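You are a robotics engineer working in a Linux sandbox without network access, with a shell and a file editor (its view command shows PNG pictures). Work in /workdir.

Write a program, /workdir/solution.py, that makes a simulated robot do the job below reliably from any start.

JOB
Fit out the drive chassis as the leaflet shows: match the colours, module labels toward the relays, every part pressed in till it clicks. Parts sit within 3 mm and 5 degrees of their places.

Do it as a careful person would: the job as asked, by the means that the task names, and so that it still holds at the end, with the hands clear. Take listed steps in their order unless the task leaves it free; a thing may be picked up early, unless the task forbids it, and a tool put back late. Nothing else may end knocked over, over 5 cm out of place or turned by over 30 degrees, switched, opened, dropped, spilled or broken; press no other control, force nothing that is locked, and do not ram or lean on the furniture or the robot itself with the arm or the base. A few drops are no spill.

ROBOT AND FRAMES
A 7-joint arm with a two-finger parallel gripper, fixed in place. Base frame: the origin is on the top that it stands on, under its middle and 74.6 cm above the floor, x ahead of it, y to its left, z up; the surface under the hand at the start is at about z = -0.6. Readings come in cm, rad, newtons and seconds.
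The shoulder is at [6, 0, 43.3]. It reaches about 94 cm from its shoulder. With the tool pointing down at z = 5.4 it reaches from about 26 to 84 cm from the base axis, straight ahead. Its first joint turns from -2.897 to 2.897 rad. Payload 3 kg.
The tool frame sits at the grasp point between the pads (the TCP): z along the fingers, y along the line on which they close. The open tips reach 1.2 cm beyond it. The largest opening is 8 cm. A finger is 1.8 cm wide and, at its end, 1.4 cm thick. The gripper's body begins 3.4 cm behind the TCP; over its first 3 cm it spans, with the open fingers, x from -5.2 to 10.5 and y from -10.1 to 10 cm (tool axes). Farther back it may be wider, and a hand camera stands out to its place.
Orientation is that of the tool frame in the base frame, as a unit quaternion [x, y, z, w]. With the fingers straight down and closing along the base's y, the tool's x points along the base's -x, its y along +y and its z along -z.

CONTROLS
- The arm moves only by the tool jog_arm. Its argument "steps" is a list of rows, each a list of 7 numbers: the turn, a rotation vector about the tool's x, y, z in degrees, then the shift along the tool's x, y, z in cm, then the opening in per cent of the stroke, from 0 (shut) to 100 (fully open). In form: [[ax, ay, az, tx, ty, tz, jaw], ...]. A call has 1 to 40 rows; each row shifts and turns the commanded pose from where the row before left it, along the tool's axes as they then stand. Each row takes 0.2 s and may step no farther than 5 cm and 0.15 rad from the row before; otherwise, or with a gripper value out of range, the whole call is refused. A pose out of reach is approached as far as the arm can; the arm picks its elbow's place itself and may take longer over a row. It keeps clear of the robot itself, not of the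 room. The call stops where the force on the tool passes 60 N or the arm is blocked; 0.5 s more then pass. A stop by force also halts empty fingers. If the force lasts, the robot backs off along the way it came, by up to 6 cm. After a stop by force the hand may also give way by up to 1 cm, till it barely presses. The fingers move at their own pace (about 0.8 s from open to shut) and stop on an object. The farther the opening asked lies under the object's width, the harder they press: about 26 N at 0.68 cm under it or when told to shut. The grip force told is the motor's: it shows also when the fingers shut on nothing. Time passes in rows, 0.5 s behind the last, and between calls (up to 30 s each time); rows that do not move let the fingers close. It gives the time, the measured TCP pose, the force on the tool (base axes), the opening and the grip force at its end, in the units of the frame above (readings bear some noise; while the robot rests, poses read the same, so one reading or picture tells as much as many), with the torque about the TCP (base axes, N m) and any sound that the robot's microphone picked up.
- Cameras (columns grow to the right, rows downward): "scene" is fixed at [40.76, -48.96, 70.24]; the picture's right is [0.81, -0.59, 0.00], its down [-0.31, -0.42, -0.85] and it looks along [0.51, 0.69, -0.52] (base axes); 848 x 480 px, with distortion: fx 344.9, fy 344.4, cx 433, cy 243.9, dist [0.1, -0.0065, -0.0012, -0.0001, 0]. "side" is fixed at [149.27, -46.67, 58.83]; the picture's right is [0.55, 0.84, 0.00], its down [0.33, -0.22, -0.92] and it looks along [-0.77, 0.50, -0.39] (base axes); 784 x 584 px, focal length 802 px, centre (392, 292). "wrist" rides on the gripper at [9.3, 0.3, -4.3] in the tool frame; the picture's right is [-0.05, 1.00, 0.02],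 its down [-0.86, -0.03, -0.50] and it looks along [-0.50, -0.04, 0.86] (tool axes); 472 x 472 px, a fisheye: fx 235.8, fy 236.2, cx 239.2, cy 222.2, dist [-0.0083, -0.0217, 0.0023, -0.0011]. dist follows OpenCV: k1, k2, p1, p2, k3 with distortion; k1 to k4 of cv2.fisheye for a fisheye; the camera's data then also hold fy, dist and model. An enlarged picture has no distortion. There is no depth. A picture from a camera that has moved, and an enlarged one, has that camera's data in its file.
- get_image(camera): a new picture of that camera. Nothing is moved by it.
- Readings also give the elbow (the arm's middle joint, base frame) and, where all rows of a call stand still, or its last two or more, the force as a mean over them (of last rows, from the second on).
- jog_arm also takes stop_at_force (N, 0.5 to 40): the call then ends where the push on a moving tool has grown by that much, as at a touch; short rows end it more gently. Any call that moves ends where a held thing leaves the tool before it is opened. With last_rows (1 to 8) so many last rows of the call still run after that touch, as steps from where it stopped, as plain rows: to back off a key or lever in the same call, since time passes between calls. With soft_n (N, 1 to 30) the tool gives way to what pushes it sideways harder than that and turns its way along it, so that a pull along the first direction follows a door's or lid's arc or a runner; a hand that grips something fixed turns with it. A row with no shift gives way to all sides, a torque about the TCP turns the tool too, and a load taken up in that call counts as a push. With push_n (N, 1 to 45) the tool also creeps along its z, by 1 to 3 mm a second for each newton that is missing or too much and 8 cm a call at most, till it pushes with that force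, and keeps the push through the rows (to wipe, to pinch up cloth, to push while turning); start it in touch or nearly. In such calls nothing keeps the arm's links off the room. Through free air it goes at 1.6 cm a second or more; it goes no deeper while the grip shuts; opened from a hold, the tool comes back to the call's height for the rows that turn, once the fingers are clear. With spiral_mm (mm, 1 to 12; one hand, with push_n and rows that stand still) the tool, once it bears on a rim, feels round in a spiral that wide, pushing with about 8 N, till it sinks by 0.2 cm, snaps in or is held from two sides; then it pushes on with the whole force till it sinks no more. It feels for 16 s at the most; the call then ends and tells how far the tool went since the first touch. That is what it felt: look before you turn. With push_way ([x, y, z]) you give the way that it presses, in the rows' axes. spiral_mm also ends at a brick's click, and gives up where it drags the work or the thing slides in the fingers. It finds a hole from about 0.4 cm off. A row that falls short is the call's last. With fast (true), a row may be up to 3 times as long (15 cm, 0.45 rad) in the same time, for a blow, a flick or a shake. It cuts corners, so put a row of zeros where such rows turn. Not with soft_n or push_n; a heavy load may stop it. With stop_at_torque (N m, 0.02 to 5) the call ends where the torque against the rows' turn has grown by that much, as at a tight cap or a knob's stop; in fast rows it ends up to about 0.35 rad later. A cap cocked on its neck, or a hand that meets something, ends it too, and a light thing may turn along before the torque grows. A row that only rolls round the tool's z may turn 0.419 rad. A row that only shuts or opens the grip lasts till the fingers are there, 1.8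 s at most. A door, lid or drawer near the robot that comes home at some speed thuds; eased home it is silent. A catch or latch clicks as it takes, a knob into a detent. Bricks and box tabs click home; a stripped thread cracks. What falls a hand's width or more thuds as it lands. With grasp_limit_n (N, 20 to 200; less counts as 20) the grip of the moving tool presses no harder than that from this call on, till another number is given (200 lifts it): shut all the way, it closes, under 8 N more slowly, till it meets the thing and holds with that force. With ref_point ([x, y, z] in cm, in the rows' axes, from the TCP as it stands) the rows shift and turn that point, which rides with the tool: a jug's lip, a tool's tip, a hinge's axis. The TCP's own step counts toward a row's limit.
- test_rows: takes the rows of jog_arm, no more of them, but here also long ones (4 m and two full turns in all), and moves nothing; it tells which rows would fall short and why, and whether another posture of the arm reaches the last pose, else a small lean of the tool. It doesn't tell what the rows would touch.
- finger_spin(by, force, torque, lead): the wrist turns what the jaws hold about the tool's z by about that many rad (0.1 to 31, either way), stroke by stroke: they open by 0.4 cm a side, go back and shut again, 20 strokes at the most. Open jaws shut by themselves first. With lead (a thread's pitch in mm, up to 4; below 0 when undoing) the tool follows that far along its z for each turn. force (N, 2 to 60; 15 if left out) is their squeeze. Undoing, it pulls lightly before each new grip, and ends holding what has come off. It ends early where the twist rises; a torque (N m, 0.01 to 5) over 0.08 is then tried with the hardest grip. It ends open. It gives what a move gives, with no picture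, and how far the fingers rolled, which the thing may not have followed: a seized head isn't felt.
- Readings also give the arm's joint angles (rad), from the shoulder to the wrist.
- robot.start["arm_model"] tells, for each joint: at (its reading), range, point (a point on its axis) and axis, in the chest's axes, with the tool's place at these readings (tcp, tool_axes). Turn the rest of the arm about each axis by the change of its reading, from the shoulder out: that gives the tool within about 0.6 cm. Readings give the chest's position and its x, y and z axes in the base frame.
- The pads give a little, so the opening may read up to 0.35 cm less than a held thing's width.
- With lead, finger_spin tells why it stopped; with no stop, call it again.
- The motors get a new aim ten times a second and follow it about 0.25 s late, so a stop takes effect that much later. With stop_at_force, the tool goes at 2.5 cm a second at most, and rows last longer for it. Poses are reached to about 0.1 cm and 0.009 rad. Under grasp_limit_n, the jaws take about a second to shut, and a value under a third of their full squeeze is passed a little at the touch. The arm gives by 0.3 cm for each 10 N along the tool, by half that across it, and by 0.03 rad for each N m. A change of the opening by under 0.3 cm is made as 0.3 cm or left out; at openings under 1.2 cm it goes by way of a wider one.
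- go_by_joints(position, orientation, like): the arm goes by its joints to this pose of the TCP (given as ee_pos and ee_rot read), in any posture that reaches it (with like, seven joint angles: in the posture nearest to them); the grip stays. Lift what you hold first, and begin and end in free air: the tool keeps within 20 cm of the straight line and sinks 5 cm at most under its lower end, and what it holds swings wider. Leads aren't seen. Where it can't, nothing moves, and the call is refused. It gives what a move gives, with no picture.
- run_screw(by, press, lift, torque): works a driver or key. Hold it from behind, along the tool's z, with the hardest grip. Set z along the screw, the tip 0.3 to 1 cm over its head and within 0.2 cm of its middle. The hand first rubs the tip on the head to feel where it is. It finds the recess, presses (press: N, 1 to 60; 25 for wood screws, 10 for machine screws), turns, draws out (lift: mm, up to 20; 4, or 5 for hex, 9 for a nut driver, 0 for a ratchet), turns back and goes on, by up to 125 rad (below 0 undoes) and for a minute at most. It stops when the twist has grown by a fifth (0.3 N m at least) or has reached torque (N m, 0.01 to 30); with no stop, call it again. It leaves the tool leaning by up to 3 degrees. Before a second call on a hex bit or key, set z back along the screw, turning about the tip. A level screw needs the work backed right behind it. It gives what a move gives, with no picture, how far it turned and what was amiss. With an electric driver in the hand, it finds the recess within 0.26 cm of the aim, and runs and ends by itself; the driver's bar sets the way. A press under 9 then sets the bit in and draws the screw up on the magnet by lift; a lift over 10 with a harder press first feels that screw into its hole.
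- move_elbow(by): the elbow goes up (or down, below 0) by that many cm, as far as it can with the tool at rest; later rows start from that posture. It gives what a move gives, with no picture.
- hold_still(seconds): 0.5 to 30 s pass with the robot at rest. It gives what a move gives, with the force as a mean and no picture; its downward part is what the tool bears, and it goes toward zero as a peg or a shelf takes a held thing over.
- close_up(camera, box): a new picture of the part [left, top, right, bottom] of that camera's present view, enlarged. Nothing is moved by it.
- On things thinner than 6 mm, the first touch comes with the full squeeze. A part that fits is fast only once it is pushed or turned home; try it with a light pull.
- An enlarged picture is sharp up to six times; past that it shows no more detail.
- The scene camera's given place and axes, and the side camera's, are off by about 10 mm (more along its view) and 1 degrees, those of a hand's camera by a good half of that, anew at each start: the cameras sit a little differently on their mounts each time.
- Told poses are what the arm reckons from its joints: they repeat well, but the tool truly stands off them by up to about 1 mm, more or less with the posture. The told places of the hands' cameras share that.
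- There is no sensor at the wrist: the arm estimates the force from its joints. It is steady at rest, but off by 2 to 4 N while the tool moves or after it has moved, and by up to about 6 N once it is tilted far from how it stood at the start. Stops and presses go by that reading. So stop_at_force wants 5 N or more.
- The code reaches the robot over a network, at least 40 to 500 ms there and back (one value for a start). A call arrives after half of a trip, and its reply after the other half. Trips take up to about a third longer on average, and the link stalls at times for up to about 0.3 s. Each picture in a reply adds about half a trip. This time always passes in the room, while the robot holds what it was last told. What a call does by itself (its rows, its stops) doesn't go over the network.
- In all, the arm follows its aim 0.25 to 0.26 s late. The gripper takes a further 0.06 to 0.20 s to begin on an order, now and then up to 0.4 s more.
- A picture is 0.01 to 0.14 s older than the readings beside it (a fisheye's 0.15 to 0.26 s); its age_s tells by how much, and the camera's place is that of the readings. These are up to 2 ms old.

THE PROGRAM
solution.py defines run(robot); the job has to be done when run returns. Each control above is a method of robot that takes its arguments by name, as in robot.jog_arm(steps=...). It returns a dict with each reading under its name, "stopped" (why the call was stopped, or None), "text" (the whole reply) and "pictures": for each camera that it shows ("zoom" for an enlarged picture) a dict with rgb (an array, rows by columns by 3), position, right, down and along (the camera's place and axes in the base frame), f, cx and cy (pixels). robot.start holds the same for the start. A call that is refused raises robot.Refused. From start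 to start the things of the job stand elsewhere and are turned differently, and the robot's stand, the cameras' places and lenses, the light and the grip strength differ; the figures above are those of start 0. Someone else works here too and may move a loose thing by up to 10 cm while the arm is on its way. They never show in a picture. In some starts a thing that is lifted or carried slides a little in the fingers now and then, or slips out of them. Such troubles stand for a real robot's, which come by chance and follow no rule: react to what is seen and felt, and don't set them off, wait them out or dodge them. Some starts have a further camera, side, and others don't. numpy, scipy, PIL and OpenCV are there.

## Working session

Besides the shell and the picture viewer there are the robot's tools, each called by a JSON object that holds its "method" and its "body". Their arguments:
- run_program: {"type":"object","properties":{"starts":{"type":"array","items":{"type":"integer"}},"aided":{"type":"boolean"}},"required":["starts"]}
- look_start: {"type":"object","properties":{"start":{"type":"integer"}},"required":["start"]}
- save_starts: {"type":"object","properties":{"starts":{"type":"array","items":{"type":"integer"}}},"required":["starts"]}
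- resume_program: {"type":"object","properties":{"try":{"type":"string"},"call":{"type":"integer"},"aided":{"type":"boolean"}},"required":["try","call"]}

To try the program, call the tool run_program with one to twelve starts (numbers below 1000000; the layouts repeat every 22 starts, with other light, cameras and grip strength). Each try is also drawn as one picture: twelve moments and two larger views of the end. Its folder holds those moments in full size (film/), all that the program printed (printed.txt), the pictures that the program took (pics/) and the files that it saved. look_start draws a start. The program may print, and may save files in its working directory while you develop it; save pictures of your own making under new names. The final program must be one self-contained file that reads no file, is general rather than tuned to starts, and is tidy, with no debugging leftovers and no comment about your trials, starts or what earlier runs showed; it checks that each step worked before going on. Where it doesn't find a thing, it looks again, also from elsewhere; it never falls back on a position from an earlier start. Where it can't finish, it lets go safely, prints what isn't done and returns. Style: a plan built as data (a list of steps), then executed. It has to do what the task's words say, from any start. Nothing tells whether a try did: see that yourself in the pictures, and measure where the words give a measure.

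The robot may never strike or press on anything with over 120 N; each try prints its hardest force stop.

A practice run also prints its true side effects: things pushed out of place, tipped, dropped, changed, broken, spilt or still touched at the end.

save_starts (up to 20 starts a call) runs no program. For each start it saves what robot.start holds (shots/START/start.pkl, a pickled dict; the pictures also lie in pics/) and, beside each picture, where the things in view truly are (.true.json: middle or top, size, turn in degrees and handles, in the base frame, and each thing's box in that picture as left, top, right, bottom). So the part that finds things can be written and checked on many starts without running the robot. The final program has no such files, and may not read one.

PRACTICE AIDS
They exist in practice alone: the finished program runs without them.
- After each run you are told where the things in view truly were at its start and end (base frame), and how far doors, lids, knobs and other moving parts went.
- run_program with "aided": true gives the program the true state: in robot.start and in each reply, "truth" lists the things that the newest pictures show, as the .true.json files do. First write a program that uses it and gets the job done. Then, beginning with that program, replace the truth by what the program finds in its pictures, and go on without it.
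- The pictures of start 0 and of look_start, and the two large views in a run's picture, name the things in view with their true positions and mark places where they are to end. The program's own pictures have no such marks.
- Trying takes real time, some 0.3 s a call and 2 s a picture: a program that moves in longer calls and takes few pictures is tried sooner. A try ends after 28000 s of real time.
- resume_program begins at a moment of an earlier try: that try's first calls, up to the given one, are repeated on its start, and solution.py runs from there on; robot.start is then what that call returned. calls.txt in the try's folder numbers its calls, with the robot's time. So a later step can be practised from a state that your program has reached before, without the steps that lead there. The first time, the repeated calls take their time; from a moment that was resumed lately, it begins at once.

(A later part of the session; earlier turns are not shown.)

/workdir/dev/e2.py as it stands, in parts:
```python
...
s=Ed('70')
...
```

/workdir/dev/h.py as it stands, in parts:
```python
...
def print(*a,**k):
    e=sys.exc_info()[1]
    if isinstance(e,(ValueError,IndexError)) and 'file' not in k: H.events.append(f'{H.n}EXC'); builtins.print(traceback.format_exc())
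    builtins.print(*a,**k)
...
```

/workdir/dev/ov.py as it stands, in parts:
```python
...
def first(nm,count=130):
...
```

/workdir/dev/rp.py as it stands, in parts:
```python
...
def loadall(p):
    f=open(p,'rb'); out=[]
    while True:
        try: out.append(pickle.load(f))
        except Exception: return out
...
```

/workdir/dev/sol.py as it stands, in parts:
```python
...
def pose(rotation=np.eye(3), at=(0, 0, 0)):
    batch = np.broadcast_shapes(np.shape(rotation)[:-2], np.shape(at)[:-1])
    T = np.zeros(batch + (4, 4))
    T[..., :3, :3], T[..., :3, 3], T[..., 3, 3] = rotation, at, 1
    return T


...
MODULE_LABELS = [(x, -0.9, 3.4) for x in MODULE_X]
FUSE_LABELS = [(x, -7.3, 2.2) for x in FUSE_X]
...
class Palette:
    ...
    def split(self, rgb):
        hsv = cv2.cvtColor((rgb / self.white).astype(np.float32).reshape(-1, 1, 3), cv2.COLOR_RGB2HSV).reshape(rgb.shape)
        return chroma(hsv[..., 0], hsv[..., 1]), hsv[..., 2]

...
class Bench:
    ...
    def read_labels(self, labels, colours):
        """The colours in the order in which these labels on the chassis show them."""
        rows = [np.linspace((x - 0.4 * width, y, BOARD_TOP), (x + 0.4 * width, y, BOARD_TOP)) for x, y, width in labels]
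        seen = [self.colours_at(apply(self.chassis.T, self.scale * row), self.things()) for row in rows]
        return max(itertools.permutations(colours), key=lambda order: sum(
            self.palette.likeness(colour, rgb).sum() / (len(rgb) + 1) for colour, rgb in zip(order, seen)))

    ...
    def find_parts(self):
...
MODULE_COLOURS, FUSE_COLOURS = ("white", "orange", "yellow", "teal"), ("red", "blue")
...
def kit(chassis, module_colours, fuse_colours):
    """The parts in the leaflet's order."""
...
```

```bash
cd /workdir/dev; cat src/85_handling.py src/90_job.py
```

```text
# ---------------------------------------------------------------- taking, putting and pressing

CRUISE = 8.5
GIVE = 0.02
HARDEST_PUSH = 48
PAD_FIRMNESS = 50
OFFSETS = [(0, 0, 0), (0, 0, 0), (0.16, 0, 0), (-0.16, 0, 0), (0, 0.16, 0), (0, -0.16, 0), (0, 0, 3), (0, 0, -3)]


class Handler:
    """Carries out the moves of one part, and checks each of them by sight and by touch."""

    def __init__(self, bench, part):
        self.bench, self.arm, self.part = bench, bench.arm, part
        self.radius = np.linalg.norm(part.shape.high) + 1.2
        self.grip = None
        self.fresh_grip = False
        self.taken_at = None
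        self.heading_for = None
        self.pressed = False
        self.shunned = []
        self.former_places = []

    @property
    def riders(self):
        return hand_boxes(max(self.arm.width, self.arm.opening)) + self.arm.load

    def above(self, tool):
        """The pose over this one at which the hand and its load are clear of the work."""
        bench, tools = self.bench, shifted(tool, np.outer(np.arange(0, 16, 0.5), Z))
        work = bench.things(self.part, bench.leaflet)[len(ROBOT_STAND.poses):] + slab(bench.table + CRUISE)
        return tools[np.argmax(room_for(self.riders, tools, work, 1.5).min(1))]

    def hover(self, goal):
        """Goes to above the goal, in a posture from which the arm can come straight down to it."""
        arm, bench, above = self.arm, self.bench, self.above(shifted(goal, 5 * Z))
        self.heading_for = goal
        posture, cost = arm.model.postures(goal[None], bench.obstacles(self.part), arm.joints, (above - goal)[2, 3])
        posture, reached = arm.model.solve(above[None], posture[0], 3)
        obstacles = bench.things(self.part if self.grip else None) + slab(bench.table + CRUISE)
        if np.isinf(cost[0]) or not reached[0] or not arm.travel(above, obstacles, posture[0]):
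            raise Setback("the arm can't get there")
        arm.settle()

    def rise(self):
        arm = self.arm
        arm.glide(shifted(arm.aim, 2 * Z), 0.4)
        arm.glide(self.above(shifted(arm.aim, 3 * Z)), 1.2)

    def draw_in(self):
        """Brings the part in from far out, where it would be lost if it fell."""
        arm, bench = self.arm, self.bench
        out = (arm.aim[:3, 3] - arm.model.shoulder) * (1, 1, 0)
        goal = shifted(arm.aim, (EASY_REACH + 7) * unit(out) - out)
        posture, reached = arm.model.solve(goal[None], arm.joints, 3)
        if np.linalg.norm(out) > EASY_REACH + 15 and reached[0]:
            arm.travel(goal, bench.things(self.part) + slab(bench.table + CRUISE - 2), posture[0])

    def touch_down(self, goal, beyond):
        """Comes down gently to the goal and a little beyond, till it touches. Gives the height left."""
        self.arm.jog(shifted(goal, -beyond * Z), 0.12, stop_at_force=7)
        if self.grip and not self.arm.holding:
            raise Setback("it slipped out")
        return self.arm.tool[2, 3] - goal[2, 3]

    def sight(self, views):
        """Takes another picture of the part where it rests. Gives how far it is from where it was thought to be."""
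        bench, part, expected = self.bench, self.part, self.part.T
        views.append(self.arm.close_view(expected[:3, 3], self.radius))
        T, score = bench.track(part, expected, views, LEVEL)
        if score < 0.55 or evidence(part.shape, T, views[-1:], bench.things(part)) < -5:
            raise Setback("it doesn't lie where it did")
        part.T = bench.right_way_round(part, T, views)
        distance, angle = gap(part.T, expected)
        upright_cell = part.kind == "battery" and part.T[2, 2] * expected[2, 2] > 0.9
        if distance > 0.6 or angle > 4 and not upright_cell:
            self.heading_for = None
            raise Setback("it has moved")
        return part.T[:3, 3] - expected[:3, 3]

    def approach(self, goal, height):
        """Comes to this height over a pose at the part, looking twice where the part is. Gives the corrected pose."""
        views = []
        self.hover(goal)
        goal = shifted(goal, self.sight(views))
        self.arm.glide(shifted(goal, (height + 0.3) * Z), 0.5, stop_at_force=12)
        goal = shifted(goal, self.sight(views))
        self.arm.glide(shifted(goal, height * Z), 0.3)
        return goal

    def hold(self, T):
        """Notes that the part is in the hand, at this pose."""
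        self.part.T = T
        self.grip = replace(self.grip, tools=inverse(T) @ self.arm.tool)
        self.arm.load = self.part.shape.solids.moved(inverse(self.grip.tools))

    def take(self, grip):
        arm, part, goal = self.arm, self.part, self.part.T @ grip.tools
        arm.grip(grip.openings)
        goal = self.approach(goal, part.boxes().reach(Z).max() + self.riders[:6].moved(goal).reach(-Z).max() + 0.2)
        arm.jog(goal, 0.25, stop_at_force=8)
        if gap(arm.tool, goal)[0] > 0.35:
            raise Setback("the fingers met something")
        arm.grip(0)
        if not -0.5 < arm.width - grip.widths < 0.15:
            arm.grip(grip.openings)
            raise Setback("the grip didn't take")
        self.grip, self.taken_at, self.fresh_grip, self.pressed = grip, goal, True, False
        T = nudged(part.T, np.r_[np.cross(part.T[:3, :3] @ grip.tools[:3, 1], arm.tool[:3, 1]), 0 * Z])
        self.hold(shifted(T, -arm.tool[:3, 1] * (inverse(arm.tool) @ T @ grip.tools)[1, 3]))
        self.rise()
        self.draw_in()

    def measure(self):
        """Looks at how the part sits in the fingers. It counts as having slid only if that fits clearly better."""
        arm, bench, part = self.arm, self.bench, self.part
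        if not arm.holding:
            raise Setback("it slipped out")
        expected = arm.tool @ inverse(self.grip.tools)
        views = [arm.close_view(expected[:3, 3], self.radius)]
        T, score = max((bench.fit_part(part, expected, views, REACHES[first:], hinged(0 * Z, PAD_FIRMNESS))
                        for first in (4, 3)), key=lambda fit: fit[1])
        if score < 0.86:
            slid = bench.track(part, expected, views, hinged(arm.tool[:3, 1], PAD_FIRMNESS))
            if slid[1] > score + 0.1:
                T, score = slid
        if score < 0.55:
            raise Setback("it can't be made out in the fingers")
        self.hold(T)

    def aim_for(self, move, views):
        """Looks at the part in the fingers and at the move's holder. Gives the tool's pose and opening at the end."""
        arm, holder = self.arm, move.holder
        self.measure()
        if holder:
            views.append(arm.close_view(move.T[:3, 3], 5 if holder.kind == "module" else 9))
            views[-1].hand += arm.load.moved(arm.tool).grown(0.15)
            move.T = self.bench.refit(holder, views, self.part) @ move.T
        goal, obstacles = move.T @ self.grip.tools, self.bench.obstacles(self.part)
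        for leeway in (0, 0.25):
            openings, costs = best_openings(goal[None], self.grip.widths[None], LEAVING, obstacles.grown(-leeway))
            if np.isfinite(costs[0]):
                return goal, openings[0]
        self.fresh_grip = False
        raise Setback("it has slid too far in the fingers")

    def ease_off(self):
        self.arm.jog(pose(self.arm.aim[:3, :3], self.arm.tool[:3, 3] - 0.12 * Z), 0.4)

    def push(self, goal, hardest):
        """Pushes straight down in short steps till there is a click. Tells whether the tool got down to the goal.

        The grip stays light while the part may snap forward, so that it can give; it tightens as the goal comes near.
        """
        arm, rest = self.arm, self.arm.force
        rim = FOOT_LENGTH[self.part.kind] * self.bench.scale - 0.12
        for _ in range(30):
            force, height = arm.force - rest, arm.tool[2, 3] - goal[2, 3]
            if arm.clicked or force[2] > (hardest if height < rim else min(hardest, 18)) or height < -1.6:
                break
            step = GIVE * force * (1, 1, 0) - (0.25 if force[2] < 12 else 0.15) * Z
            if arm.jog(shifted(arm.aim, step), grasp_limit_n=GRIP_FORCE + int(100 * np.clip(0.3 - height, 0, 1))):
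                break
        if arm.clicked:
            arm.jog(shifted(arm.aim, -0.2 * Z))
        self.ease_off()
        return arm.clicked or arm.tool[2, 3] - goal[2, 3] < 0.25

    def put(self, move):
        """Sets the part down, or presses it into its hole, and lets go of it."""
        arm, part, views = self.arm, self.part, []
        seating = move.holder is part.holder
        height = 3.0 if seating and part.kind == "module" else 1.7
        self.hover(move.T @ self.grip.tools)
        goal, opening = self.aim_for(move, views)
        for across, along, yaw in OFFSETS:
            arm.glide(shifted(goal, (height + 0.7) * Z), 0.5, stop_at_force=15)
            goal, opening = self.aim_for(move, views)
            goal = nudged(goal, np.r_[yaw * DEG * Z, across * np.cross(goal[:3, 1], Z) + along * goal[:3, 1]])
            arm.glide(shifted(goal, height * Z), 0.2)
            goal = shifted(goal, (arm.aim[:3, 3] - arm.tool[:3, 3]) * (0.5, 0.5, 0))
            arm.glide(shifted(goal, (height - 0.3) * Z), 0.2)
            arm.clicked = False
            left = self.touch_down(goal, 0.6)
            if not seating and abs(left) < 0.35 or move.holder and self.push(goal, HARDEST_PUSH if seating else 6):
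                return self.let_go(opening)
        raise Setback("it didn't come down where it should")

    def let_go(self, opening):
        self.part.T = self.arm.tool @ inverse(self.grip.tools)
        self.grip, self.arm.load = None, Boxes()
        self.arm.grip(opening)

    def touch(self, tool):
        """Brings the shut fingertips down on the part, at about this pose. Gives the pose at which they bear on it."""
        self.arm.grip(0)
        if self.touch_down(self.approach(tool, 1.5), 0.7) < -0.5:
            raise Setback("it isn't under the fingers")
        return pose(self.arm.aim[:3, :3], self.arm.tool[:3, 3])

    def drag(self, tool, way):
        """Slides the part along this way for as long as the fingertips bear on it. Far out, the arm gives more."""
        arm, part, first = self.arm, self.part, self.touch(tool)
        origin, reach = part.T[:3, 3], np.linalg.norm((first[:3, 3] - arm.model.shoulder)[:2])
        depth = np.interp(reach, (EASY_REACH, 78), (0.3, 0.7 if part.kind == "module" else 0.4))
        self.former_places += [origin, origin + way]
        for step in np.linspace(0, way, int(np.linalg.norm(way)) + 2):
            sunk = first[2, 3] - arm.tool[2, 3]
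            aim = shifted(first, step - (sunk + depth) * Z)
            if sunk > 0.8 * part.shape.high[0] or arm.jog(aim, 0.4, stop_at_force=9 + 30 * depth):
                break
        part.T = shifted(part.T, 0.9 * (arm.tool - first)[:3, 3])
        self.rise()
        self.bench.find(part, origin)

    def press(self):
        """Presses the part, which stands in the mouth of its seat, home with the fingertips."""
        tools, costs = Planner(self.bench, self.part, self.shunned).touches()
        if np.isfinite(costs).any():
            first = self.touch(tools[costs.argmin()])
            self.arm.clicked = False
            self.push(shifted(first, -0.4 * Z), HARDEST_PUSH)
            self.rise()
        self.pressed = True
        self.check_seated()

    def check_seated(self):
        """Looks whether the part stays in its seat: from where the hand is, and in doubt from other places."""
        part, bench, clicked = self.part, self.bench, self.arm.clicked
        T, score = bench.track(part, part.T, [self.arm.close_view(part.T[:3, 3], self.radius)], LEVEL)
        if not (clicked and score > 0.6 and part.at_seat(T) and part.at_seat(part.T)):
            bench.look_over(bench.chassis)
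            bench.find(part)
        part.seated = (clicked or self.pressed) and part.at_seat(part.T)

    def carry_out(self, move):
        if not self.grip:
            self.take(move.grip)
        self.put(move)
        self.part.T = move.T
        self.rise()
        if move.holder is self.part.holder:
            self.check_seated()

    def advance(self, seating):
        """Makes the part's next move. Tells whether there was one."""
        part = self.part
        if part.T is None:
            self.bench.find(part)
        if seating and not self.grip and not self.pressed and part.at_seat(part.T, proud=0.6):
            self.press()
            return True
        planner = Planner(self.bench, part, self.shunned)
        grips = self.grip[None] if self.grip else planner.picks()
        awkwardness = 0 if self.grip else grips.costs.min(initial=NO_GRIP)
        if drag := awkwardness > AWKWARD and planner.drag(awkwardness, self.former_places):
            self.drag(*drag)
        elif move := planner.choose(grips, seating):
            self.carry_out(move)
        elif self.grip:
            raise Setback("there is nowhere to put it")
        return bool(drag or move)

    def work_loose(self):
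        """Drags the part to a new place, even one where it can't be taken yet. Tells whether there was one."""
        if drag := Planner(self.bench, self.part, self.shunned).drag(np.inf, self.former_places):
            self.drag(*drag)
        return bool(drag)

    def set_aside(self):
        """Sets the part down close by, else where it was taken or, failing that, where the hand is."""
        arm = self.arm
        self.part.T = arm.tool @ inverse(self.grip.tools)
        refuge = Planner(self.bench, self.part, self.shunned).refuge(self.grip)
        goal = self.taken_at if refuge is None else refuge
        try:
            self.hover(goal)
            arm.jog(shifted(goal, 3 * Z), 0.5, stop_at_force=10)
        finally:
            arm.settle()
            if arm.holding:
                arm.jog(shifted(arm.aim, (goal - arm.aim)[2, 3] * Z), 0.2, stop_at_force=7)
            self.let_go(self.grip.openings)
        self.rise()

    def recover(self):
        """After a setback: takes the hand up, and goes on with the same grip once or else finds the part again."""
        arm, bench, part = self.arm, self.bench, self.part
        arm.settle()
        if self.grip and not arm.holding:
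            self.let_go(0)
            part.T = shifted(part.T, (1 - bench.obstacles(part).first_hit(part.T[:3, 3], -Z[None]).clip(0, 40)) * Z)
        elif self.heading_for is not None:
            self.shunned.append(self.heading_for)
        self.heading_for = None
        if gap(self.above(arm.aim), arm.aim)[0] > 0.1:
            self.rise()
        if self.grip and self.fresh_grip:
            self.fresh_grip = False
            return self.measure()
        if self.grip:
            self.set_aside()
            bench.resurvey(SURVEY)
        bench.find(part)


# ---------------------------------------------------------------- the job

MODULE_COLOURS, FUSE_COLOURS = ("white", "orange", "yellow", "teal"), ("red", "blue")
MOST_MOVES, MOST_SETBACKS = 24, 10
TROUBLES = (Setback, ValueError, IndexError)  # the last two come of measurements that are empty or degenerate


def kit(chassis, module_colours, fuse_colours):
    """The parts in the leaflet's order."""
    modules = [Thing(f"{colour} module", "module", colour, chassis, (x, MODULE_Y, 4.8))
               for colour, x in zip(module_colours, MODULE_X)]
    return (modules
            + [Thing(f"{module.colour} plug", "plug", module.colour, module, PLUG_ON_MODULE) for module in modules]
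            + [Thing(f"relay K{i}", "relay", "grey", chassis, (x, FRONT_Y, 3.78)) for i, x in enumerate(RELAY_X, 1)]
            + [Thing(f"{colour} fuse", "fuse", colour, chassis, (x, FRONT_Y, 3.28)) for colour, x in zip(fuse_colours, FUSE_X)]
            + [Thing("battery", "battery", "purple", chassis, (BATTERY_X, FRONT_Y, 3.25))])


def work_on(bench, part, done, seating=False, may_clear=True):
    """Moves the part on till done() holds, recovering from setbacks as long as there is hope."""
    handler, setbacks, upset = Handler(bench, part), 0, False
    for move in itertools.count():
        try:
            if upset:
                handler.recover()
                upset = False
            if not handler.grip and (done() or setbacks > MOST_SETBACKS or move > MOST_MOVES):
                return
            if not (handler.advance(seating) or may_clear and move_neighbour(bench, part) or handler.work_loose()):
                raise Setback("there is no way to take it")
        except TROUBLES as why:
            print(f"{part.name}: {why}")
            setbacks, upset = setbacks + (4 if part.T is None else 1), True
            if setbacks > MOST_SETBACKS + 3:
                return


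def move_neighbour(bench, part):
    """Moves aside a loose part that keeps the hand from this one. Tells whether there was one."""
    if blocker := Planner(bench, part).blocker():
        first = blocker.T
        work_on(bench, blocker, lambda: blocker.T is None or gap(blocker.T, first)[0] > 6, may_clear=False)
        return blocker.T is None or gap(blocker.T, first)[0] > 1
    return False


def clear_away(bench, part):
    work_on(bench, part, lambda: part.T is None or not Planner(bench, part).in_the_way())


def fit(bench, part):
    if part.holder.seated:
        work_on(bench, part, lambda: part.seated, seating=True)


def review(bench):
    """Looks over the chassis, and closely at any part that doesn't show in its seat."""
    views = bench.look_over(bench.chassis)
    for part in bench.parts:
        if part.seated:
            T, score = bench.fit_part(part, part.T, views, REACHES[2:5])
            if not (score > 0.6 and part.at_seat(T)):
                part.seated = bench.inspect(part, part.T[:3, 3]) and part.at_seat(part.T)


def withdraw(bench):
    """Opens the hand and takes it well above the work."""
    arm = bench.arm
    arm.jog(shifted(arm.aim, 6 * Z))
    arm.grip(Arm.STROKE)
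    if not any(bench.go_to_station(*station) for station in SURVEY):
        raise Setback("the hand couldn't be taken away")


def perform(step, *arguments):
    """Carries out a step of the plan, a second time if need be. Tells whether it went through."""
    for _ in range(2):
        try:
            step(*arguments)
            return True
        except TROUBLES as why:
            print(f"{step.__name__}: {why}")
    return False


def plan_for(parts):
    """The job's steps. Parts that are in already are passed over in the second round of fitting."""
    clearing = [(clear_away, part) for part in parts[1:]]
    fitting = [(fit, part) for part in parts]
    return [(Bench.find_parts,), *clearing, *fitting, (review,), *fitting, (withdraw,)]


def run(robot):
    bench = Bench(Arm(robot))
    if not perform(Bench.find_fixtures, bench):
        print("Not done: no part is fitted.")
        return
    bench.parts = kit(bench.chassis, bench.read_labels(MODULE_LABELS, MODULE_COLOURS),
                      bench.read_labels(FUSE_LABELS, FUSE_COLOURS))
    for step, *arguments in plan_for(bench.parts):
        perform(step, bench, *arguments)
    missing = [part.name for part in bench.parts if not part.seated]
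    print("Not done: " + ", ".join(missing) if missing else "All parts are in.")
```

```bash
cd /workdir/dev; cat ov.py D.py h.py ed.py t21.py; ls ../runs | tail -50 | tr '\n' ' '; df -h /workdir | tail -1; grep -n "def from_above" -A22 src/50_fixtures.py; grep -n "^MAP_CELLS\|^CELL" src/50_fixtures.py; grep -n "class Thing" -A40 src/50_fixtures.py
```

```text
from D import *
def first(nm,count=130):
    f=open(f'/workdir/runs/{nm}/replies.pkl','rb'); g=open(f'/workdir/runs/{nm}/snaps.pkl','rb')
    r=Run.__new__(Run); r.R=[pickle.load(f) for _ in range(count)]; r.snaps=[pickle.load(g)]; r.start=unpack(r.R[0][1]); r.shapes={}
    b,p,_=r.bench(dict(r.snaps[0],views=[])); a=b.arm
    for n,(k,rep) in enumerate(r.R):
        if 'ee_pos' in rep: a.read(rep)
        if n and rep.get('pictures') and len(b.overview)<24: b.overview.append(a.develop(list(unpack(rep)['pictures'].values())[0]))
    for p in b.parts: p.T=None
    return r,b
if __name__=='__main__':
    r,b=first(sys.argv[1]); b.map_colours(b.overview); print(b.palette.white,b.palette.tints['mat'],b.palette.tints['tray'])
    tot=0;w=0
    for v in b.overview:
        l,k=from_above(v,v.rgb,b.table+1.3,ROBOT_STAND); k=k**2; tot=tot+l*k[...,None]; w=w+k
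    g=lambda m:np.dstack([(255*np.clip(m,0,1)).astype(np.uint8)]*3)
    show([(tot/(w[...,None]+1e-3)).astype(np.uint8)[...,::-1],g(b.colour_map('white',1.3)[0]),g(b.colour_map('mat',1.3)[0]*.7+.3*(b.from_edge>0))]+[b.overview[i].rgb[...,::-1] for i in (4,5,16)],3,480)
from S import *
from rp import *
class Run:
    def __init__(s,name):
        s.name=name; s.R,s.snaps=pickle.load(open(name,'rb')) if name.endswith('.pkl') else (replies(name),loadall(f'/workdir/runs/{name}/snaps.pkl')); s.start=unpack(s.R[0][1]); s.shapes={}
    def at(s,n,label=None): return [x for x in s.snaps if x['n']<=n and (label is None or x['label']==label)][-1]
    def view(s,d):
        v=View.__new__(View); v.__dict__.update(d); v.hand=Boxes(*d['hand']); v.rgb=list(unpack(s.R[d['n']][1])['pictures'].values())[0]['rgb']; return v
    def bench(s,x):
        b=Bench(Arm(s)); b.resize(x['scale']/b.scale); b.parts=kit(b.chassis,MODULE_COLOURS,FUSE_COLOURS); a=b.arm
        a.tool=a.aim=x['tool']; a.joints=x['joints']; a.width=x['width']; a.mount_error=x['mount']; a.joint_errors=x.get('je',np.zeros(7))
        for p in b.parts: p.shape=s.shapes.setdefault(p.kind,part_shape(b.scale,p.kind))
        for t,T,k in zip(b.fixtures+b.parts,x['Ts'],x['seated']): t.T=T; t.seated=k
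        b.palette=Palette.__new__(Palette); vars(b.palette).update(x['palette']); b.from_edge=s.snaps[0]['edge']
        return b,(b.fixtures+b.parts)[x['i']],[s.view(d) for d in x['views']]
    def truth(s,n,thing,T):
        t=s.R[n][1].get('truth') or []; t=[x for x in (t.get('things',[]) if isinstance(t,dict) else t) if thing.kind in x['name']]
        return min(t,key=lambda x:np.linalg.norm(x['centre']-T[:3,3]),default=None)
def show(ims,cols=4,w=380,labels=None): montage(ims,'/workdir/pics/m1.png',cols,w,labels)
def plan_map(b,p,c,half=20,px=500,marks=()):
    im=np.full((px,px,3),255,np.uint8); k=px/2/half
    U=lambda q:np.round(np.c_[px/2-(q[:,1]-c[1])*k,px/2-(q[:,0]-c[0])*k]).astype(np.int32)
    cs=np.array(list(itertools.product((-1,1),repeat=3)))
    for t,bx in [(None,ROBOT_STAND)]+[(t,t.boxes()) for t in b.fixtures+b.parts if t.T is not None]:
        for T,h in zip(bx.poses,bx.halves): cv2.polylines(im,[cv2.convexHull(U(apply(T,cs*h)))],True,(0,0,255) if t is p else (0,140,0) if t in b.parts else (90,90,90),1,cv2.LINE_AA)
    for a,w in marks: cv2.arrowedLine(im,*map(tuple,U(np.array([a,a+w])).tolist()),(255,0,0),1,cv2.LINE_AA)
    return im
import pickle, time, traceback, os
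np.set_printoptions(precision=2,suppress=True,linewidth=250)
class H:
    n=0; pic=0; bench=None; log=None; t0=time.time(); events=[]; truth={}
def L(*a):
    if H.log: print(f'[{H.n}]',*a,file=H.log,flush=True)
def P(T): return 'None' if T is None else f'{T[:3,3]} up{T[2,:3]}'
class Spy:
    def __init__(s,r): s.r=r; s.start=r.start; s.Refused=r.Refused; s.f=open('replies.pkl','wb'); s.keep('start',r.start)
    def keep(s,n,rep):
        t=rep.get('truth') or []
        for x in (t.get('things',[]) if isinstance(t,dict) else t):
            key=(x['name'],tuple(x['centre']),x.get('yaw'),x.get('tilt'))
            if key not in H.truth: H.truth[key]=1; L('   truth',*key)
        rep=dict(rep); rep['pictures']={k:dict(p,rgb=cv2.imencode('.png',p['rgb'],[cv2.IMWRITE_PNG_COMPRESSION,1])[1].ravel()) for k,p in (rep.get('pictures') or {}).items()}
        pickle.dump((n,rep),s.f); s.f.flush()
    def __getattr__(s,n):
        def f(**k):
            H.n+=1
            try: rep=getattr(s.r,n)(**k)
            except s.Refused as e: L('   REFUSED',n,str(e)[:200]); pickle.dump((n,{'refused':str(e)}),s.f); raise
            s.keep(n,rep)
            if 'ee_pos' in rep:
                H.F=max(getattr(H,'F',0),rep['force'][2])
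                o={a:b for a,b in k.items() if a in ('stop_at_force',)}
                txt=' '.join(l.split(';')[0].replace('the force on the tool changed by as much as was asked','touch') for l in rep['text'].split('\n') if l.split(':')[0] not in rep or l[:5] in ('heard','stopp'))
                L('   .',n[:3],len(k.get('steps',())),*o.values(),np.array(rep['ee_pos']),'F',np.round(rep['force']),'w',rep['grip_width'],round(rep['finger_force']),txt[:260])
            return rep
        return f
def wrap(cls,name,before=None,after=None):
    f=getattr(cls,name)
    def g(self,*a,**k):
        c=before(self,*a,**k) if before else None
        r=f(self,*a,**k)
        if after: after(self,r,c,*a,**k)
        return r
    setattr(cls,name,g)
def saym(p,m):
    if m is None: return 'NONE'
    t=p.T@m.grip.tools; u=m.T@m.grip.tools; ax=abs(m.grip.tools[:3,1]); sg=lambda t:'%+d'%(np.degrees(np.arccos(min(1,-t[2,2])))*np.sign(t[2,0]))
    return f"{'xyz'[ax.argmax()]}{sg(t)}/{sg(u)} o{m.grip.openings-m.grip.widths:.1f} w{m.grip.widths:.2f}>{'seat' if m.holder is p.holder else 'slot' if m.holder else 'stand' if m.T[2,2]>.9 else 'lie'}:{m.cost:.0f} tcp{m.grip.tools[:3,3]} to{m.T[:3,3]}"
def D(A,B,R=np.eye(3)): return f'd{(A[:3,3]-B[:3,3])@R} r{np.round(turn_vector(A[:3,:3]@B[:3,:3].T)@R/DEG,1)}'
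def note(self,*a): L('SETBACK',*a); H.events.append(f'{H.n}'+('s' if 'left the tool' in a[0] else 'R' if 'refused' in a[0] else ':'+str(a[0])[-16:]))
Setback.__init__=lambda self,*a:(note(self,*a),Exception.__init__(self,*a))[1]
wrap(Bench,'__init__',after=lambda s,*a:setattr(H,'bench',s))
wrap(Bench,'find_fixtures',after=lambda s,*a:L('FIXTURES',round(s.scale,3),round(s.table,2),1e3*s.arm.joint_errors[1:6],[P(t.T)[:20] for t in s.fixtures],round(time.time()-H.t0)))
wrap(Bench,'fit_part',after=lambda s,r,*a,**k:setattr(H,'score',max(r[1],getattr(H,'score',0))))
def z(*a,**k): H.score=0
wrap(Bench,'inspect',z,lambda s,r,c,p,x:L('INSPECT',p.name,x,round(H.score,2),P(p.T)))
wrap(Planner,'choose',after=lambda s,r,*a,**k:L('PLAN',s.part.name,saym(s.part,r),round(time.time()-H.t0)))
wrap(Handler,'sight',lambda s,*a:(z(),s.part.T)[1],lambda s,r,c,*a:L('  sight',round(H.score,2),D(s.part.T,c)))
wrap(Handler,'measure',lambda s,*a:(z(),s.arm.tool@inverse(s.grip.tools))[1],lambda s,r,c,*a:L('  measure',round(H.score,2),D(s.part.T,c,s.arm.tool[:3,:3]),P(s.part.T)))
wrap(Planner,'drag',after=lambda s,r,c,w,*a:L('DRAG',s.part.name,round(w,1),r and (P(r[0]),r[1])))
wrap(Handler,'check_seated',lambda s:z(),lambda s,*a:L('  CHECK',s.part.name,s.part.seated,round(H.score,2)))
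wrap(Handler,'push',lambda s,*a:setattr(H,'F',0),lambda s,r,c,g,*a:L('  push',r,s.arm.clicked,'peak',H.F,'left %.2f'%(s.arm.tool[2,3]-g[2,3])))
_fp=fit_pose
def fit_pose(*a,**k):
    r=_fp(*a,**k); H.agree=max(r[1],getattr(H,'agree',0)); H.last=(a,r); return r
wrap(Bench,'refit',lambda s,h,*a:(setattr(H,'agree',0),h.T)[1],lambda s,r,c,h,*a:L('  refit',h.name,round(H.agree,2),D(h.T,c)))
wrap(Handler,'let_go',after=lambda s,*a:L('  let go at',P(s.part.T),'in holder',(inverse(s.part.holder.T)@s.part.T)[:3,3]/s.bench.scale-s.part.place,'click',s.arm.clicked))
wrap(Arm,'develop',after=lambda s,r,*a:setattr(r,'n',H.n))
def snap(label,thing,T,views):
    b=H.bench; things=b.fixtures+b.parts
    pickle.dump(dict(n=H.n,label=label,i=things.index(thing),T=T,Ts=[t.T for t in things],seated=[t.seated for t in things],scale=b.scale,tool=b.arm.tool,joints=b.arm.joints,width=b.arm.width,mount=b.arm.mount_error,je=b.arm.joint_errors,
        views=[dict(v.__dict__,rgb=None,hand=(v.hand.poses,v.hand.halves)) for v in views],palette=vars(b.palette),edge=None if H.edge else b.from_edge),H.snaps); H.snaps.flush(); H.edge=True
H.edge=False; H.snapped=-1
def snap_fit(s,part,T,views,*a,**k):
    if H.snapped!=H.n:
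        names=[f.name for f in traceback.extract_stack()]
        H.snapped=H.n; snap(([n for n in ('sight','measure','inspect','check_seated') if n in names]+['other'])[0],part,T,views)
wrap(Bench,'fit_part',snap_fit)
wrap(Bench,'refit',lambda s,h,views,*a:snap('refit',h,h.T,views))
wrap(Planner,'__init__',lambda s,b,p,*a,**k:snap('plan',p,p.T,[]))
import builtins,sys
def print(*a,**k):
    e=sys.exc_info()[1]
    if isinstance(e,(ValueError,IndexError)) and 'file' not in k: H.events.append(f'{H.n}EXC'); builtins.print(traceback.format_exc())
    builtins.print(*a,**k)
_run=run
def run(robot):
    H.log=open('log.txt','w'); H.snaps=open('snaps.pkl','wb')
    import contextlib
    try:
        with contextlib.redirect_stdout(H.log): _run(Spy(robot))
    except Exception: L(traceback.format_exc()); print(traceback.format_exc()[-300:])
    print(H.n,round(time.time()-H.t0),''.join('+' if p.seated else '-' for p in H.bench.parts),' '.join(H.events)[:300])
class Ed:
    def __init__(s,p): import glob; s.p=glob.glob('/workdir/dev/src/'+p+'*')[0] if p[0].isdigit() else p; s.s=open(s.p).read()
    def r(s,a,b): assert s.s.count(a)==1,(s.s.count(a),a); s.s=s.s.replace(a,b); open(s.p,'w').write(s.s); return s
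    def cut(s,a,b,new):
        i=s.s.index(a); j=s.s.index(b,i) if b else len(s.s); s.s=s.s[:i]+new+s.s[j:]; open(s.p,'w').write(s.s); return s
from D import *
class Light(Run):
    def __init__(s,nm): s.start=unpack(pickle.load(open(f'/workdir/runs/{nm}/replies.pkl','rb'))[1]); s.snaps=[dict(x,views=[]) for x in loadall(f'/workdir/runs/{nm}/snaps.pkl')]; s.shapes={}
if __name__=='__main__':
  for a in sys.argv[1:]:
    run,k,n=a.split(':'); r=Light(f'{run}_start{k}'); b,p,_=r.bench(r.at(int(n),'plan')); arm=b.arm; pl=Planner(b,p); g=pl.picks(); aw=g.costs.min(initial=16); d=aw>4 and pl.drag(aw); m=None if d else pl.choose(g)
    h=Handler(b,p)
    for goal in [d[0]] if d else [p.T@m.grip.tools,m.T@m.grip.tools]:
        above=h.above(shifted(goal,5*Z)); q0,c0=arm.model.postures(goal[None],b.obstacles(p),arm.joints,0)
        q,c=arm.model.postures(goal[None],b.obstacles(p),arm.joints,(above-goal)[2,3]); q2,ok=arm.model.solve(above[None],q[0],3)
        rt=arm.route(above,q2[0],b.things()+slab(b.table+CRUISE))
        print(a,p.name,'drag' if d else '',goal[:3,3].round(),'lift',(above-goal)[2,3].round(1),c0.round(1),c.round(1),ok,rt and len(rt),q0[0].round(1),arm.joints.round(1))
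017_start148 017_start149 017_start150 017_start151 017_start152 017_start153 018_start143 018_start144 018_start145 018_start149 018_start151 018_start153 018_start154 018_start155 018_start159 018_start160 018_start161 018_start163 019_start151 020_start164 020_start165 020_start166 020_start167 020_start168 020_start169 020_start170 020_start171 020_start172 020_start173 020_start174 020_start175 021_start173 022_start176 022_start177 022_start178 022_start179 022_start180 022_start181 023_start182 023_start183 023_start184 023_start185 023_start186 023_start187 023_start188 023_start189 023_start190 023_start191 023_start195 023_start202 /dev/vda        252G   17G   65G  21% /
84:def from_above(view, image, height, screens, backdrop=Boxes()):
85-    """The image laid on the map at this height, and how well each cell is seen: not behind screens or before a backdrop."""
86-    rays = np.dstack([MAP_CELLS, np.full(MAP_CELLS.shape[:2], height)]) - view.eye
87-    pixels = view.project(view.eye + rays)
88-    seen = view.shows(pixels, 3)
89-    seen[seen] = (((screens + view.hand.grown(0.15)).first_hit(view.eye, rays[seen]) > 1)
90-                  & np.isinf(backdrop.first_hit(view.eye, rays[seen])))
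91-    return sample(image, pixels), seen * unit(-rays)[..., 2].clip(0) ** 2
92-
93-
94-def doubled_edges(image):
95-    """A colour image's edges as complex numbers of twice their angle and of a length under one."""
96-    doubled = ((np.gradient(image, axis=0) - 1j * np.gradient(image, axis=1)) ** 2).sum(2)
97-    return doubled / (np.abs(doubled) + 150)
98-
99-
100-def edge_map(views, height, screens):
101-    """The edges at this height, as far as the views agree on them."""
102-    total, weights = 0, 0.3
103-    for view in views:
104-        blur = max(0.4 * CELL * view.focal[0] / (view.eye[2] - height), 0.5)
105-        laid, weight = from_above(view, cv2.GaussianBlur(view.rgb.astype(np.float32), (0, 0), blur), height, screens)
106-        weight = cv2.erode(weight, np.ones((3, 3)))
3:CELL = 0.5
5:MAP_CELLS = MAP_CORNER + CELL * np.stack(np.meshgrid(np.arange(270), np.arange(320)), -1)
9:class Thing:
10-    """A fixture, or a part with the thing that takes it and its place in that, at full size."""
11-    name: str
12-    kind: str
13-    colour: str = ""
14-    holder: "Thing" = None
15-    place: tuple = ()
16-    shape: Shape = None
17-    T: np.ndarray = None
18-    seated: bool = False
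19-
20-    def boxes(self):
21-        return self.shape.solids.moved(self.T)
22-
23-    def poses_in(self, frame, place):
24-        """The part upright at this place in a holder's frame, each way round that looks the same."""
25-        step = {"module": 360, "battery": 30}.get(self.kind, 180)
26-        return frame @ pose(with_up(Z, range(0, 360, step)), self.shape.scale * np.array(place))
27-
28-    def seats(self):
29-        """Its poses once it and its holder are in."""
30-        return self.poses_in(self.holder.T if self.holder.seated else self.holder.seats()[0], self.place)
31-
32-    def at_seat(self, T, proud=0.0):
33-        """Whether this pose is that of its seat, or higher by no more than proud."""
34-        seats = self.seats()
35-        off, angle = (T - seats[0])[:3, 3], min(gap(T, seat)[1] for seat in seats)
36-        square = angle < 5 or self.kind == "battery" and T[2, 2] > np.cos(5 * DEG)
37-        return square and np.hypot(*off[:2]) < 0.4 and -0.4 < off[2] < 0.3 + proud
38-
39-
40-def triangulate(views):
41-    """The correction of the camera's mount that makes the rays to matched features meet, and where they meet."""
42-    sift, features, pairs = cv2.SIFT_create(500), [], []
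43-    for view in views:
44-        points, descriptors = sift.detectAndCompute(cv2.cvtColor(view.rgb, cv2.COLOR_RGB2GRAY), None)
45-        if len(points) > 5:
46-            features.append((view.told, view.rays(cv2.KeyPoint_convert(points) - 0.25) @ view.camera[:3, :3], descriptors))
47-    for (A, a, first), (B, b, second) in itertools.combinations(features, 2):
48-        if 5 < gap(A, B)[0] < 45:
49-            pairs += [((A, B), (a[m.queryIdx], b[m.trainIdx]))
```

```bash
cd /workdir/dev; export OMP_NUM_THREADS=1 OPENBLAS_NUM_THREADS=1; python3 build.py; grep -n "INSPECT\|FIXT" ../runs/023_start189/log.txt | head -40 | cut -c1-150; python3 ov.py 023_start189; ls ../runs/023_start189; python3 build.py h.py >/dev/null; cat S.py | head -20; cat build.py
```

```text
44:[75] FIXTURES 0.989 -0.82 [ 0.22  0.08  0.32 -0.03 -0.46] ['[34.95  3.85 -0.82] ', '[55.13  4.11 -0.82] ', '[ 52.53 -23.87  -0.8', '[51.45 29.88 -0
49:[81] INSPECT orange module [ 65.5  -11.     0.62] 0.99 [ 66.01 -10.9    2.37] up[-0.    0.36  0.93]
54:[87] INSPECT yellow module [ 68.5  -36.     0.62] 0.95 [ 68.56 -35.69   0.47] up[ 1. -0. -0.]
59:[93] INSPECT teal module [ 33.   -24.     0.62] 0.97 [ 33.61 -23.82   0.48] up[-1. -0. -0.]
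65:[100] INSPECT orange plug [62.   41.    0.28] 0.96 [62.29 41.72 -0.09] up[ 1.   -0.02 -0.  ]
72:[109] INSPECT yellow plug [ 70.   -32.5    2.18] 0.87 [ 70.38 -35.21   0.99] up[ 1.   -0.    0.06]
77:[115] INSPECT teal plug [60.   24.    2.18] 0.95 [60.36 23.9   1.69] up[-0.01 -0.01  1.  ]
82:[121] INSPECT red fuse [35.   34.    0.28] 0.94 [35.75 33.87 -0.34] up[ 1.   -0.01  0.08]
87:[127] INSPECT blue fuse [44.   29.    2.18] 0.95 [44.56 28.87  1.73] up[-0.01  0.    1.  ]
92:[133] INSPECT battery [44.5  39.    2.18] 0.87 [44.88 39.07  2.82] up[ 0.01 -0.    1.  ]
97:[139] INSPECT white module [ 48.5  -29.     3.02] 0.9 [ 47.92 -29.69   3.32] up[-0.  0.  1.]
102:[145] INSPECT relay K1 [ 39.   -24.     0.28] 0.1 None
109:[154] INSPECT relay K1 [ 45.   -32.     2.18] 0.92 [ 46.23 -30.38   2.05] up[0.   0.03 1.  ]
114:[160] INSPECT relay K2 [ 39.   -24.     0.28] 0.15 None
125:[172] INSPECT relay K2 [ 91.   -35.5    2.18] 0.17 None
134:[182] INSPECT relay K2 [ 91.   -41.5    2.18] 0.14 None
140:[189] INSPECT relay K2 [52.   24.    2.18] 0.97 [52.92 23.96  2.45] up[-0.01 -0.01  1.  ]
151:[202] INSPECT relay K3 [ 39.   -24.     0.28] 0.3 None
162:[214] INSPECT relay K3 [ 91.   -35.5    2.18] 0.17 None
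171:[224] INSPECT relay K3 [ 91.   -41.5    2.18] 0.17 None
176:[230] INSPECT relay K3 [ 91.   -47.5    2.18] 0.12 None
191:[247] INSPECT white plug [ 91.   -35.5    2.18] 0.4 None
196:[253] INSPECT white plug [ 91.   -48.5    2.18] 0.16 None
204:[263] INSPECT white plug [40.   41.    2.18] 0.64 None
212:[273] INSPECT white plug [ 91.   -53.     2.18] 0.48 None
244:[304] INSPECT white module [ 54.03 -14.66   2.16] 0.95 [ 50.95 -15.65   2.43] up[-1.  0. -0.]
300:[355] INSPECT white module [ 32.9  -48.49   0.18] 0.97 [ 28.97 -51.03   0.52] up[-1.   -0.01  0.  ]
464:[506] INSPECT yellow module [ 33.13 -48.47   0.18] 0.97 [ 32.22 -51.58   0.49] up[ 1.  0. -0.]
650:[705] INSPECT white plug [ 91.   -27.5    2.18] 0.21 None
657:[713] INSPECT white plug [ 38.5  -23.5    2.18] 0.19 None
664:[721] INSPECT white plug [ 34.5  -27.     0.28] 0.0 None
670:[728] INSPECT white plug [ 91.   -31.     2.18] 0.16 None
677:[737] INSPECT white plug [52.   41.5   0.28] 0.66 None
693:[769] INSPECT white plug [ 57.   -33.     2.18] 0.24 None
698:[775] INSPECT white plug [ 58.   -33.5    0.28] 0.14 None
703:[781] INSPECT white plug [ 67.5  -29.     2.18] 0.2 None
712:[792] INSPECT white plug [50.5  41.5   0.28] 0.67 None
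717:[798] INSPECT white plug [ 90.5  -34.     0.28] 0.0 None
726:[808] INSPECT white plug [ 52.5  -35.     0.28] 0.13 None
734:[817] INSPECT white plug [ 88.   -35.5    2.18] 0.0 None
[277.5  253.75 233.75] [np.complex64(-0.19933105+0.10706463j)] [np.complex64(-0.35747004-0.231997j)]
calls.txt
film
film.png
log.txt
pics
printed.txt
replies.pkl
snaps.pkl
solution.py
import build
open('/workdir/dev/sol.py','w').write(build.source())
from sol import *
import sol, pickle, time, glob, sys
from mont import montage
np.set_printoptions(precision=3,suppress=True,linewidth=200)
def draw(view,items,screens=Boxes(),up=1,col=(255,0,255)):
    im=cv2.resize(view.rgb[...,::-1].copy(),None,fx=up,fy=up,interpolation=cv2.INTER_CUBIC)
    for shape,T in items:
        m=match_edges(shape,T,view,screens,0.05)
        for u in (view.project(apply(T,m.points))+.5)*up-.5: cv2.circle(im,(int(u[0]*16),int(u[1]*16)),14,col,-1,cv2.LINE_AA,4)
    return im

def load_views(recs):
    vs=[]
    for d in recs:
        v=View.__new__(View); v.__dict__.update(d)
        if v.rgb.ndim<3: v.rgb=cv2.imdecode(v.rgb,1)
        h=hand_boxes(d['width']).moved(d['tool']); v.hand=Boxes(h.poses[:7],h.halves[:7]).grown(0.1); vs.append(v)
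    return vs
import glob,sys
def source(): return ''.join(open(f).read() for f in sorted(glob.glob('/workdir/dev/src/*.py'))).rstrip()+'\n'
if __name__=='__main__':
    s=source(); open('/workdir/dev/sol.py','w').write(s)
    for extra in sys.argv[1:]: s+='\n\n'+open('/workdir/dev/'+extra).read()
    open('/workdir/solution.py','w').write(s)
```

View /workdir/pics/m1.png

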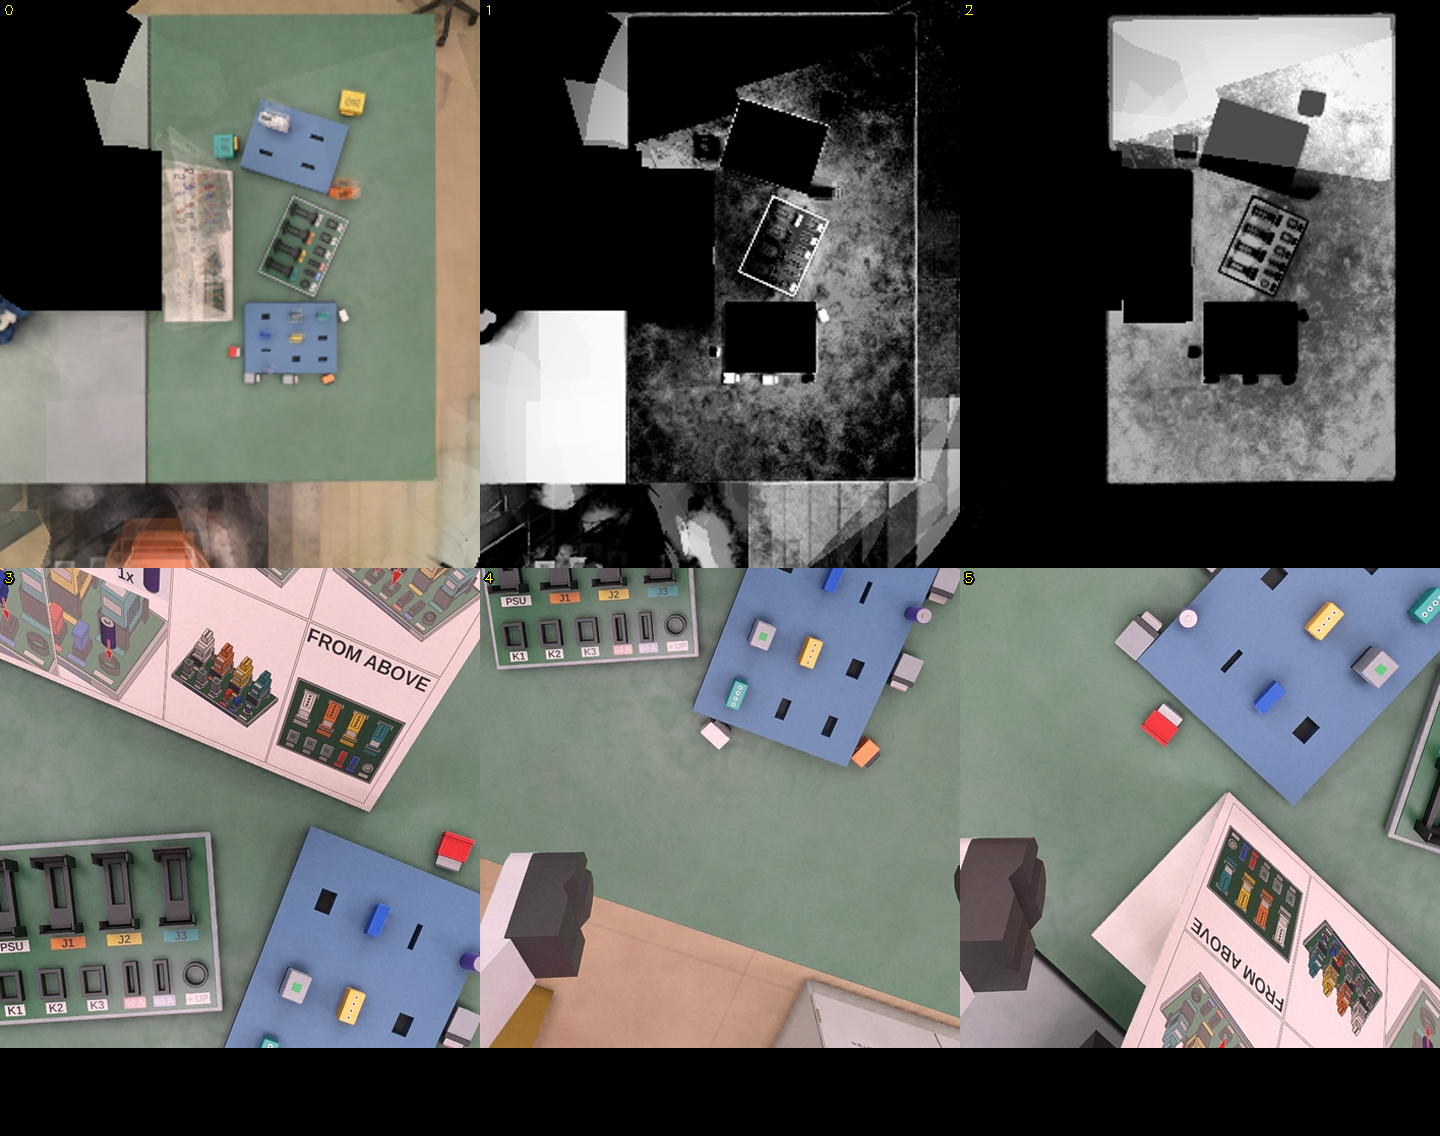

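```bash
cd /workdir/dev; export OMP_NUM_THREADS=1 OPENBLAS_NUM_THREADS=1; cat > t30.py <<'E'
from ov import *
def ranks(nm):
    r,b=first(nm); sn=next(x for x in loadall(f'/workdir/runs/{nm}/snaps.pkl') if x['label']=='plan')
    order=[l.split('INSPECT ')[1].split(' [')[0] for l in open(f'/workdir/runs/{nm}/log.txt') if 'INSPECT' in l]
    b.parts=kit(b.chassis,b.read_labels(MODULE_LABELS,MODULE_COLOURS),b.read_labels(FUSE_LABELS,FUSE_COLOURS))
    true={p.name:T for p,T in zip(b.parts,sn['Ts'][4:])}
    if nm.endswith('189'): true.update({'yellow plug':pose(at=(52.7,30,1.7)),'white plug':pose(at=(65.8,23.5,0)),'relay K1':pose(at=(40.5,41.3,0.3)),'relay K3':pose(at=(51,41.5,0.3))})
    out=[]
    def inspect(p,x):
        out[-1][1]+=1
        for k,T in list(true.items()):
            if T is not None and (k==p.name or p.kind=='relay' and 'relay' in k) and np.linalg.norm(T[:2,3]-x[:2])<(4 if p.kind=='module' else 2): p.T=true.pop(k); return True
        return False
    b.inspect=inspect; s=b.search
    def search(p,c,*a): out.append([p.name,0]); ok=s(p,12,*a); out[-1][1]+=0 if ok else 100; return ok
    b.search=search; b.find_parts()
    print(nm,' '.join(f'{n}:{k}' for n,k in out if k>1),flush=True)
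for nm in sys.argv[1:]: ranks(nm)
E
L=$(ls ../runs | grep -E "^0(17|18|20|22|23)_"); echo $L | wc -w; time (echo $L | xargs -n 13 -P2 python3 t30.py 2>&1 | sort > /tmp/old.txt); cat /tmp/old.txt
```

```text
54
017_start135 relay K1:2 relay K2:2 relay K3:2
017_start142 orange module:2 relay K1:2 relay K2:2 relay K3:2
017_start143 relay K1:2 relay K2:2 relay K3:2
017_start144 teal module:109 relay K1:2 relay K2:2 relay K3:2
017_start145 relay K3:2
017_start146 relay K1:2 relay K2:2 relay K3:2
017_start148 relay K1:3 relay K2:3 relay K3:3
017_start149 relay K1:2 relay K2:2 relay K3:2
017_start150 relay K1:2 relay K2:3 relay K3:3
017_start151 relay K1:2 relay K2:2 relay K3:2
017_start152 relay K1:2 relay K2:2 relay K3:3
017_start153 relay K1:2 relay K2:2 relay K3:2
018_start143 relay K1:2 relay K2:2 relay K3:2
018_start144 teal module:108 relay K1:2 relay K2:2 relay K3:2
018_start145 relay K2:2 relay K3:2
018_start149 relay K1:2 relay K2:2 relay K3:2
018_start151 relay K1:2 relay K2:2 relay K3:2
018_start153 relay K1:2 relay K2:2 relay K3:2
018_start154 teal module:2 white module:4 relay K1:2 relay K2:2 relay K3:2
018_start155 relay K1:2 relay K2:2 relay K3:2
018_start159 relay K1:3 relay K2:3 relay K3:3
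018_start160 relay K1:2 relay K2:2 relay K3:2
018_start161 relay K1:2 relay K2:2 relay K3:2
018_start163 relay K1:2 relay K2:2 relay K3:2
020_start164 
020_start165 relay K1:2 relay K2:2 relay K3:3
020_start166 relay K1:2 relay K2:2 relay K3:3
020_start167 blue fuse:102 white module:112 relay K3:112
020_start168 relay K2:2 relay K3:2
020_start169 relay K1:2 relay K2:2 relay K3:2
020_start170 relay K1:2 relay K2:3 relay K3:3
020_start171 relay K1:2 relay K2:2 relay K3:2
020_start172 
020_start173 relay K2:2 relay K3:2
020_start174 relay K1:2 relay K2:2 relay K3:2
020_start175 relay K1:2 relay K2:2 relay K3:2
022_start176 teal module:2 white module:4 relay K1:2 relay K2:2 relay K3:2
022_start177 relay K1:2 relay K2:2 relay K3:2
022_start178 relay K1:2 relay K2:2 relay K3:2
022_start179 
022_start180 relay K1:2 relay K2:2 relay K3:2
022_start181 relay K1:2 relay K2:2 relay K3:3
023_start182 relay K1:2 relay K2:2 relay K3:2
023_start183 relay K1:2 relay K2:2 relay K3:2
023_start184 relay K1:2 relay K2:2 relay K3:2
023_start185 relay K1:3 relay K2:3 relay K3:3
023_start186 relay K1:2 relay K2:2 relay K3:2
023_start187 relay K1:2 relay K2:2 relay K3:3
023_start188 relay K1:2 relay K2:2 relay K3:2
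023_start189 yellow plug:2 relay K1:5 relay K2:7 relay K3:12 white plug:7
023_start190 yellow plug:3 relay K1:2 relay K2:3 relay K3:112 white plug:112
023_start191 relay K1:2 relay K2:2 relay K3:2
023_start195 relay K2:2 relay K3:2
023_start202 relay K1:2 relay K2:2 relay K3:2
real	2m53.256s
user	4m47.543s
sys	0m18.909s
```

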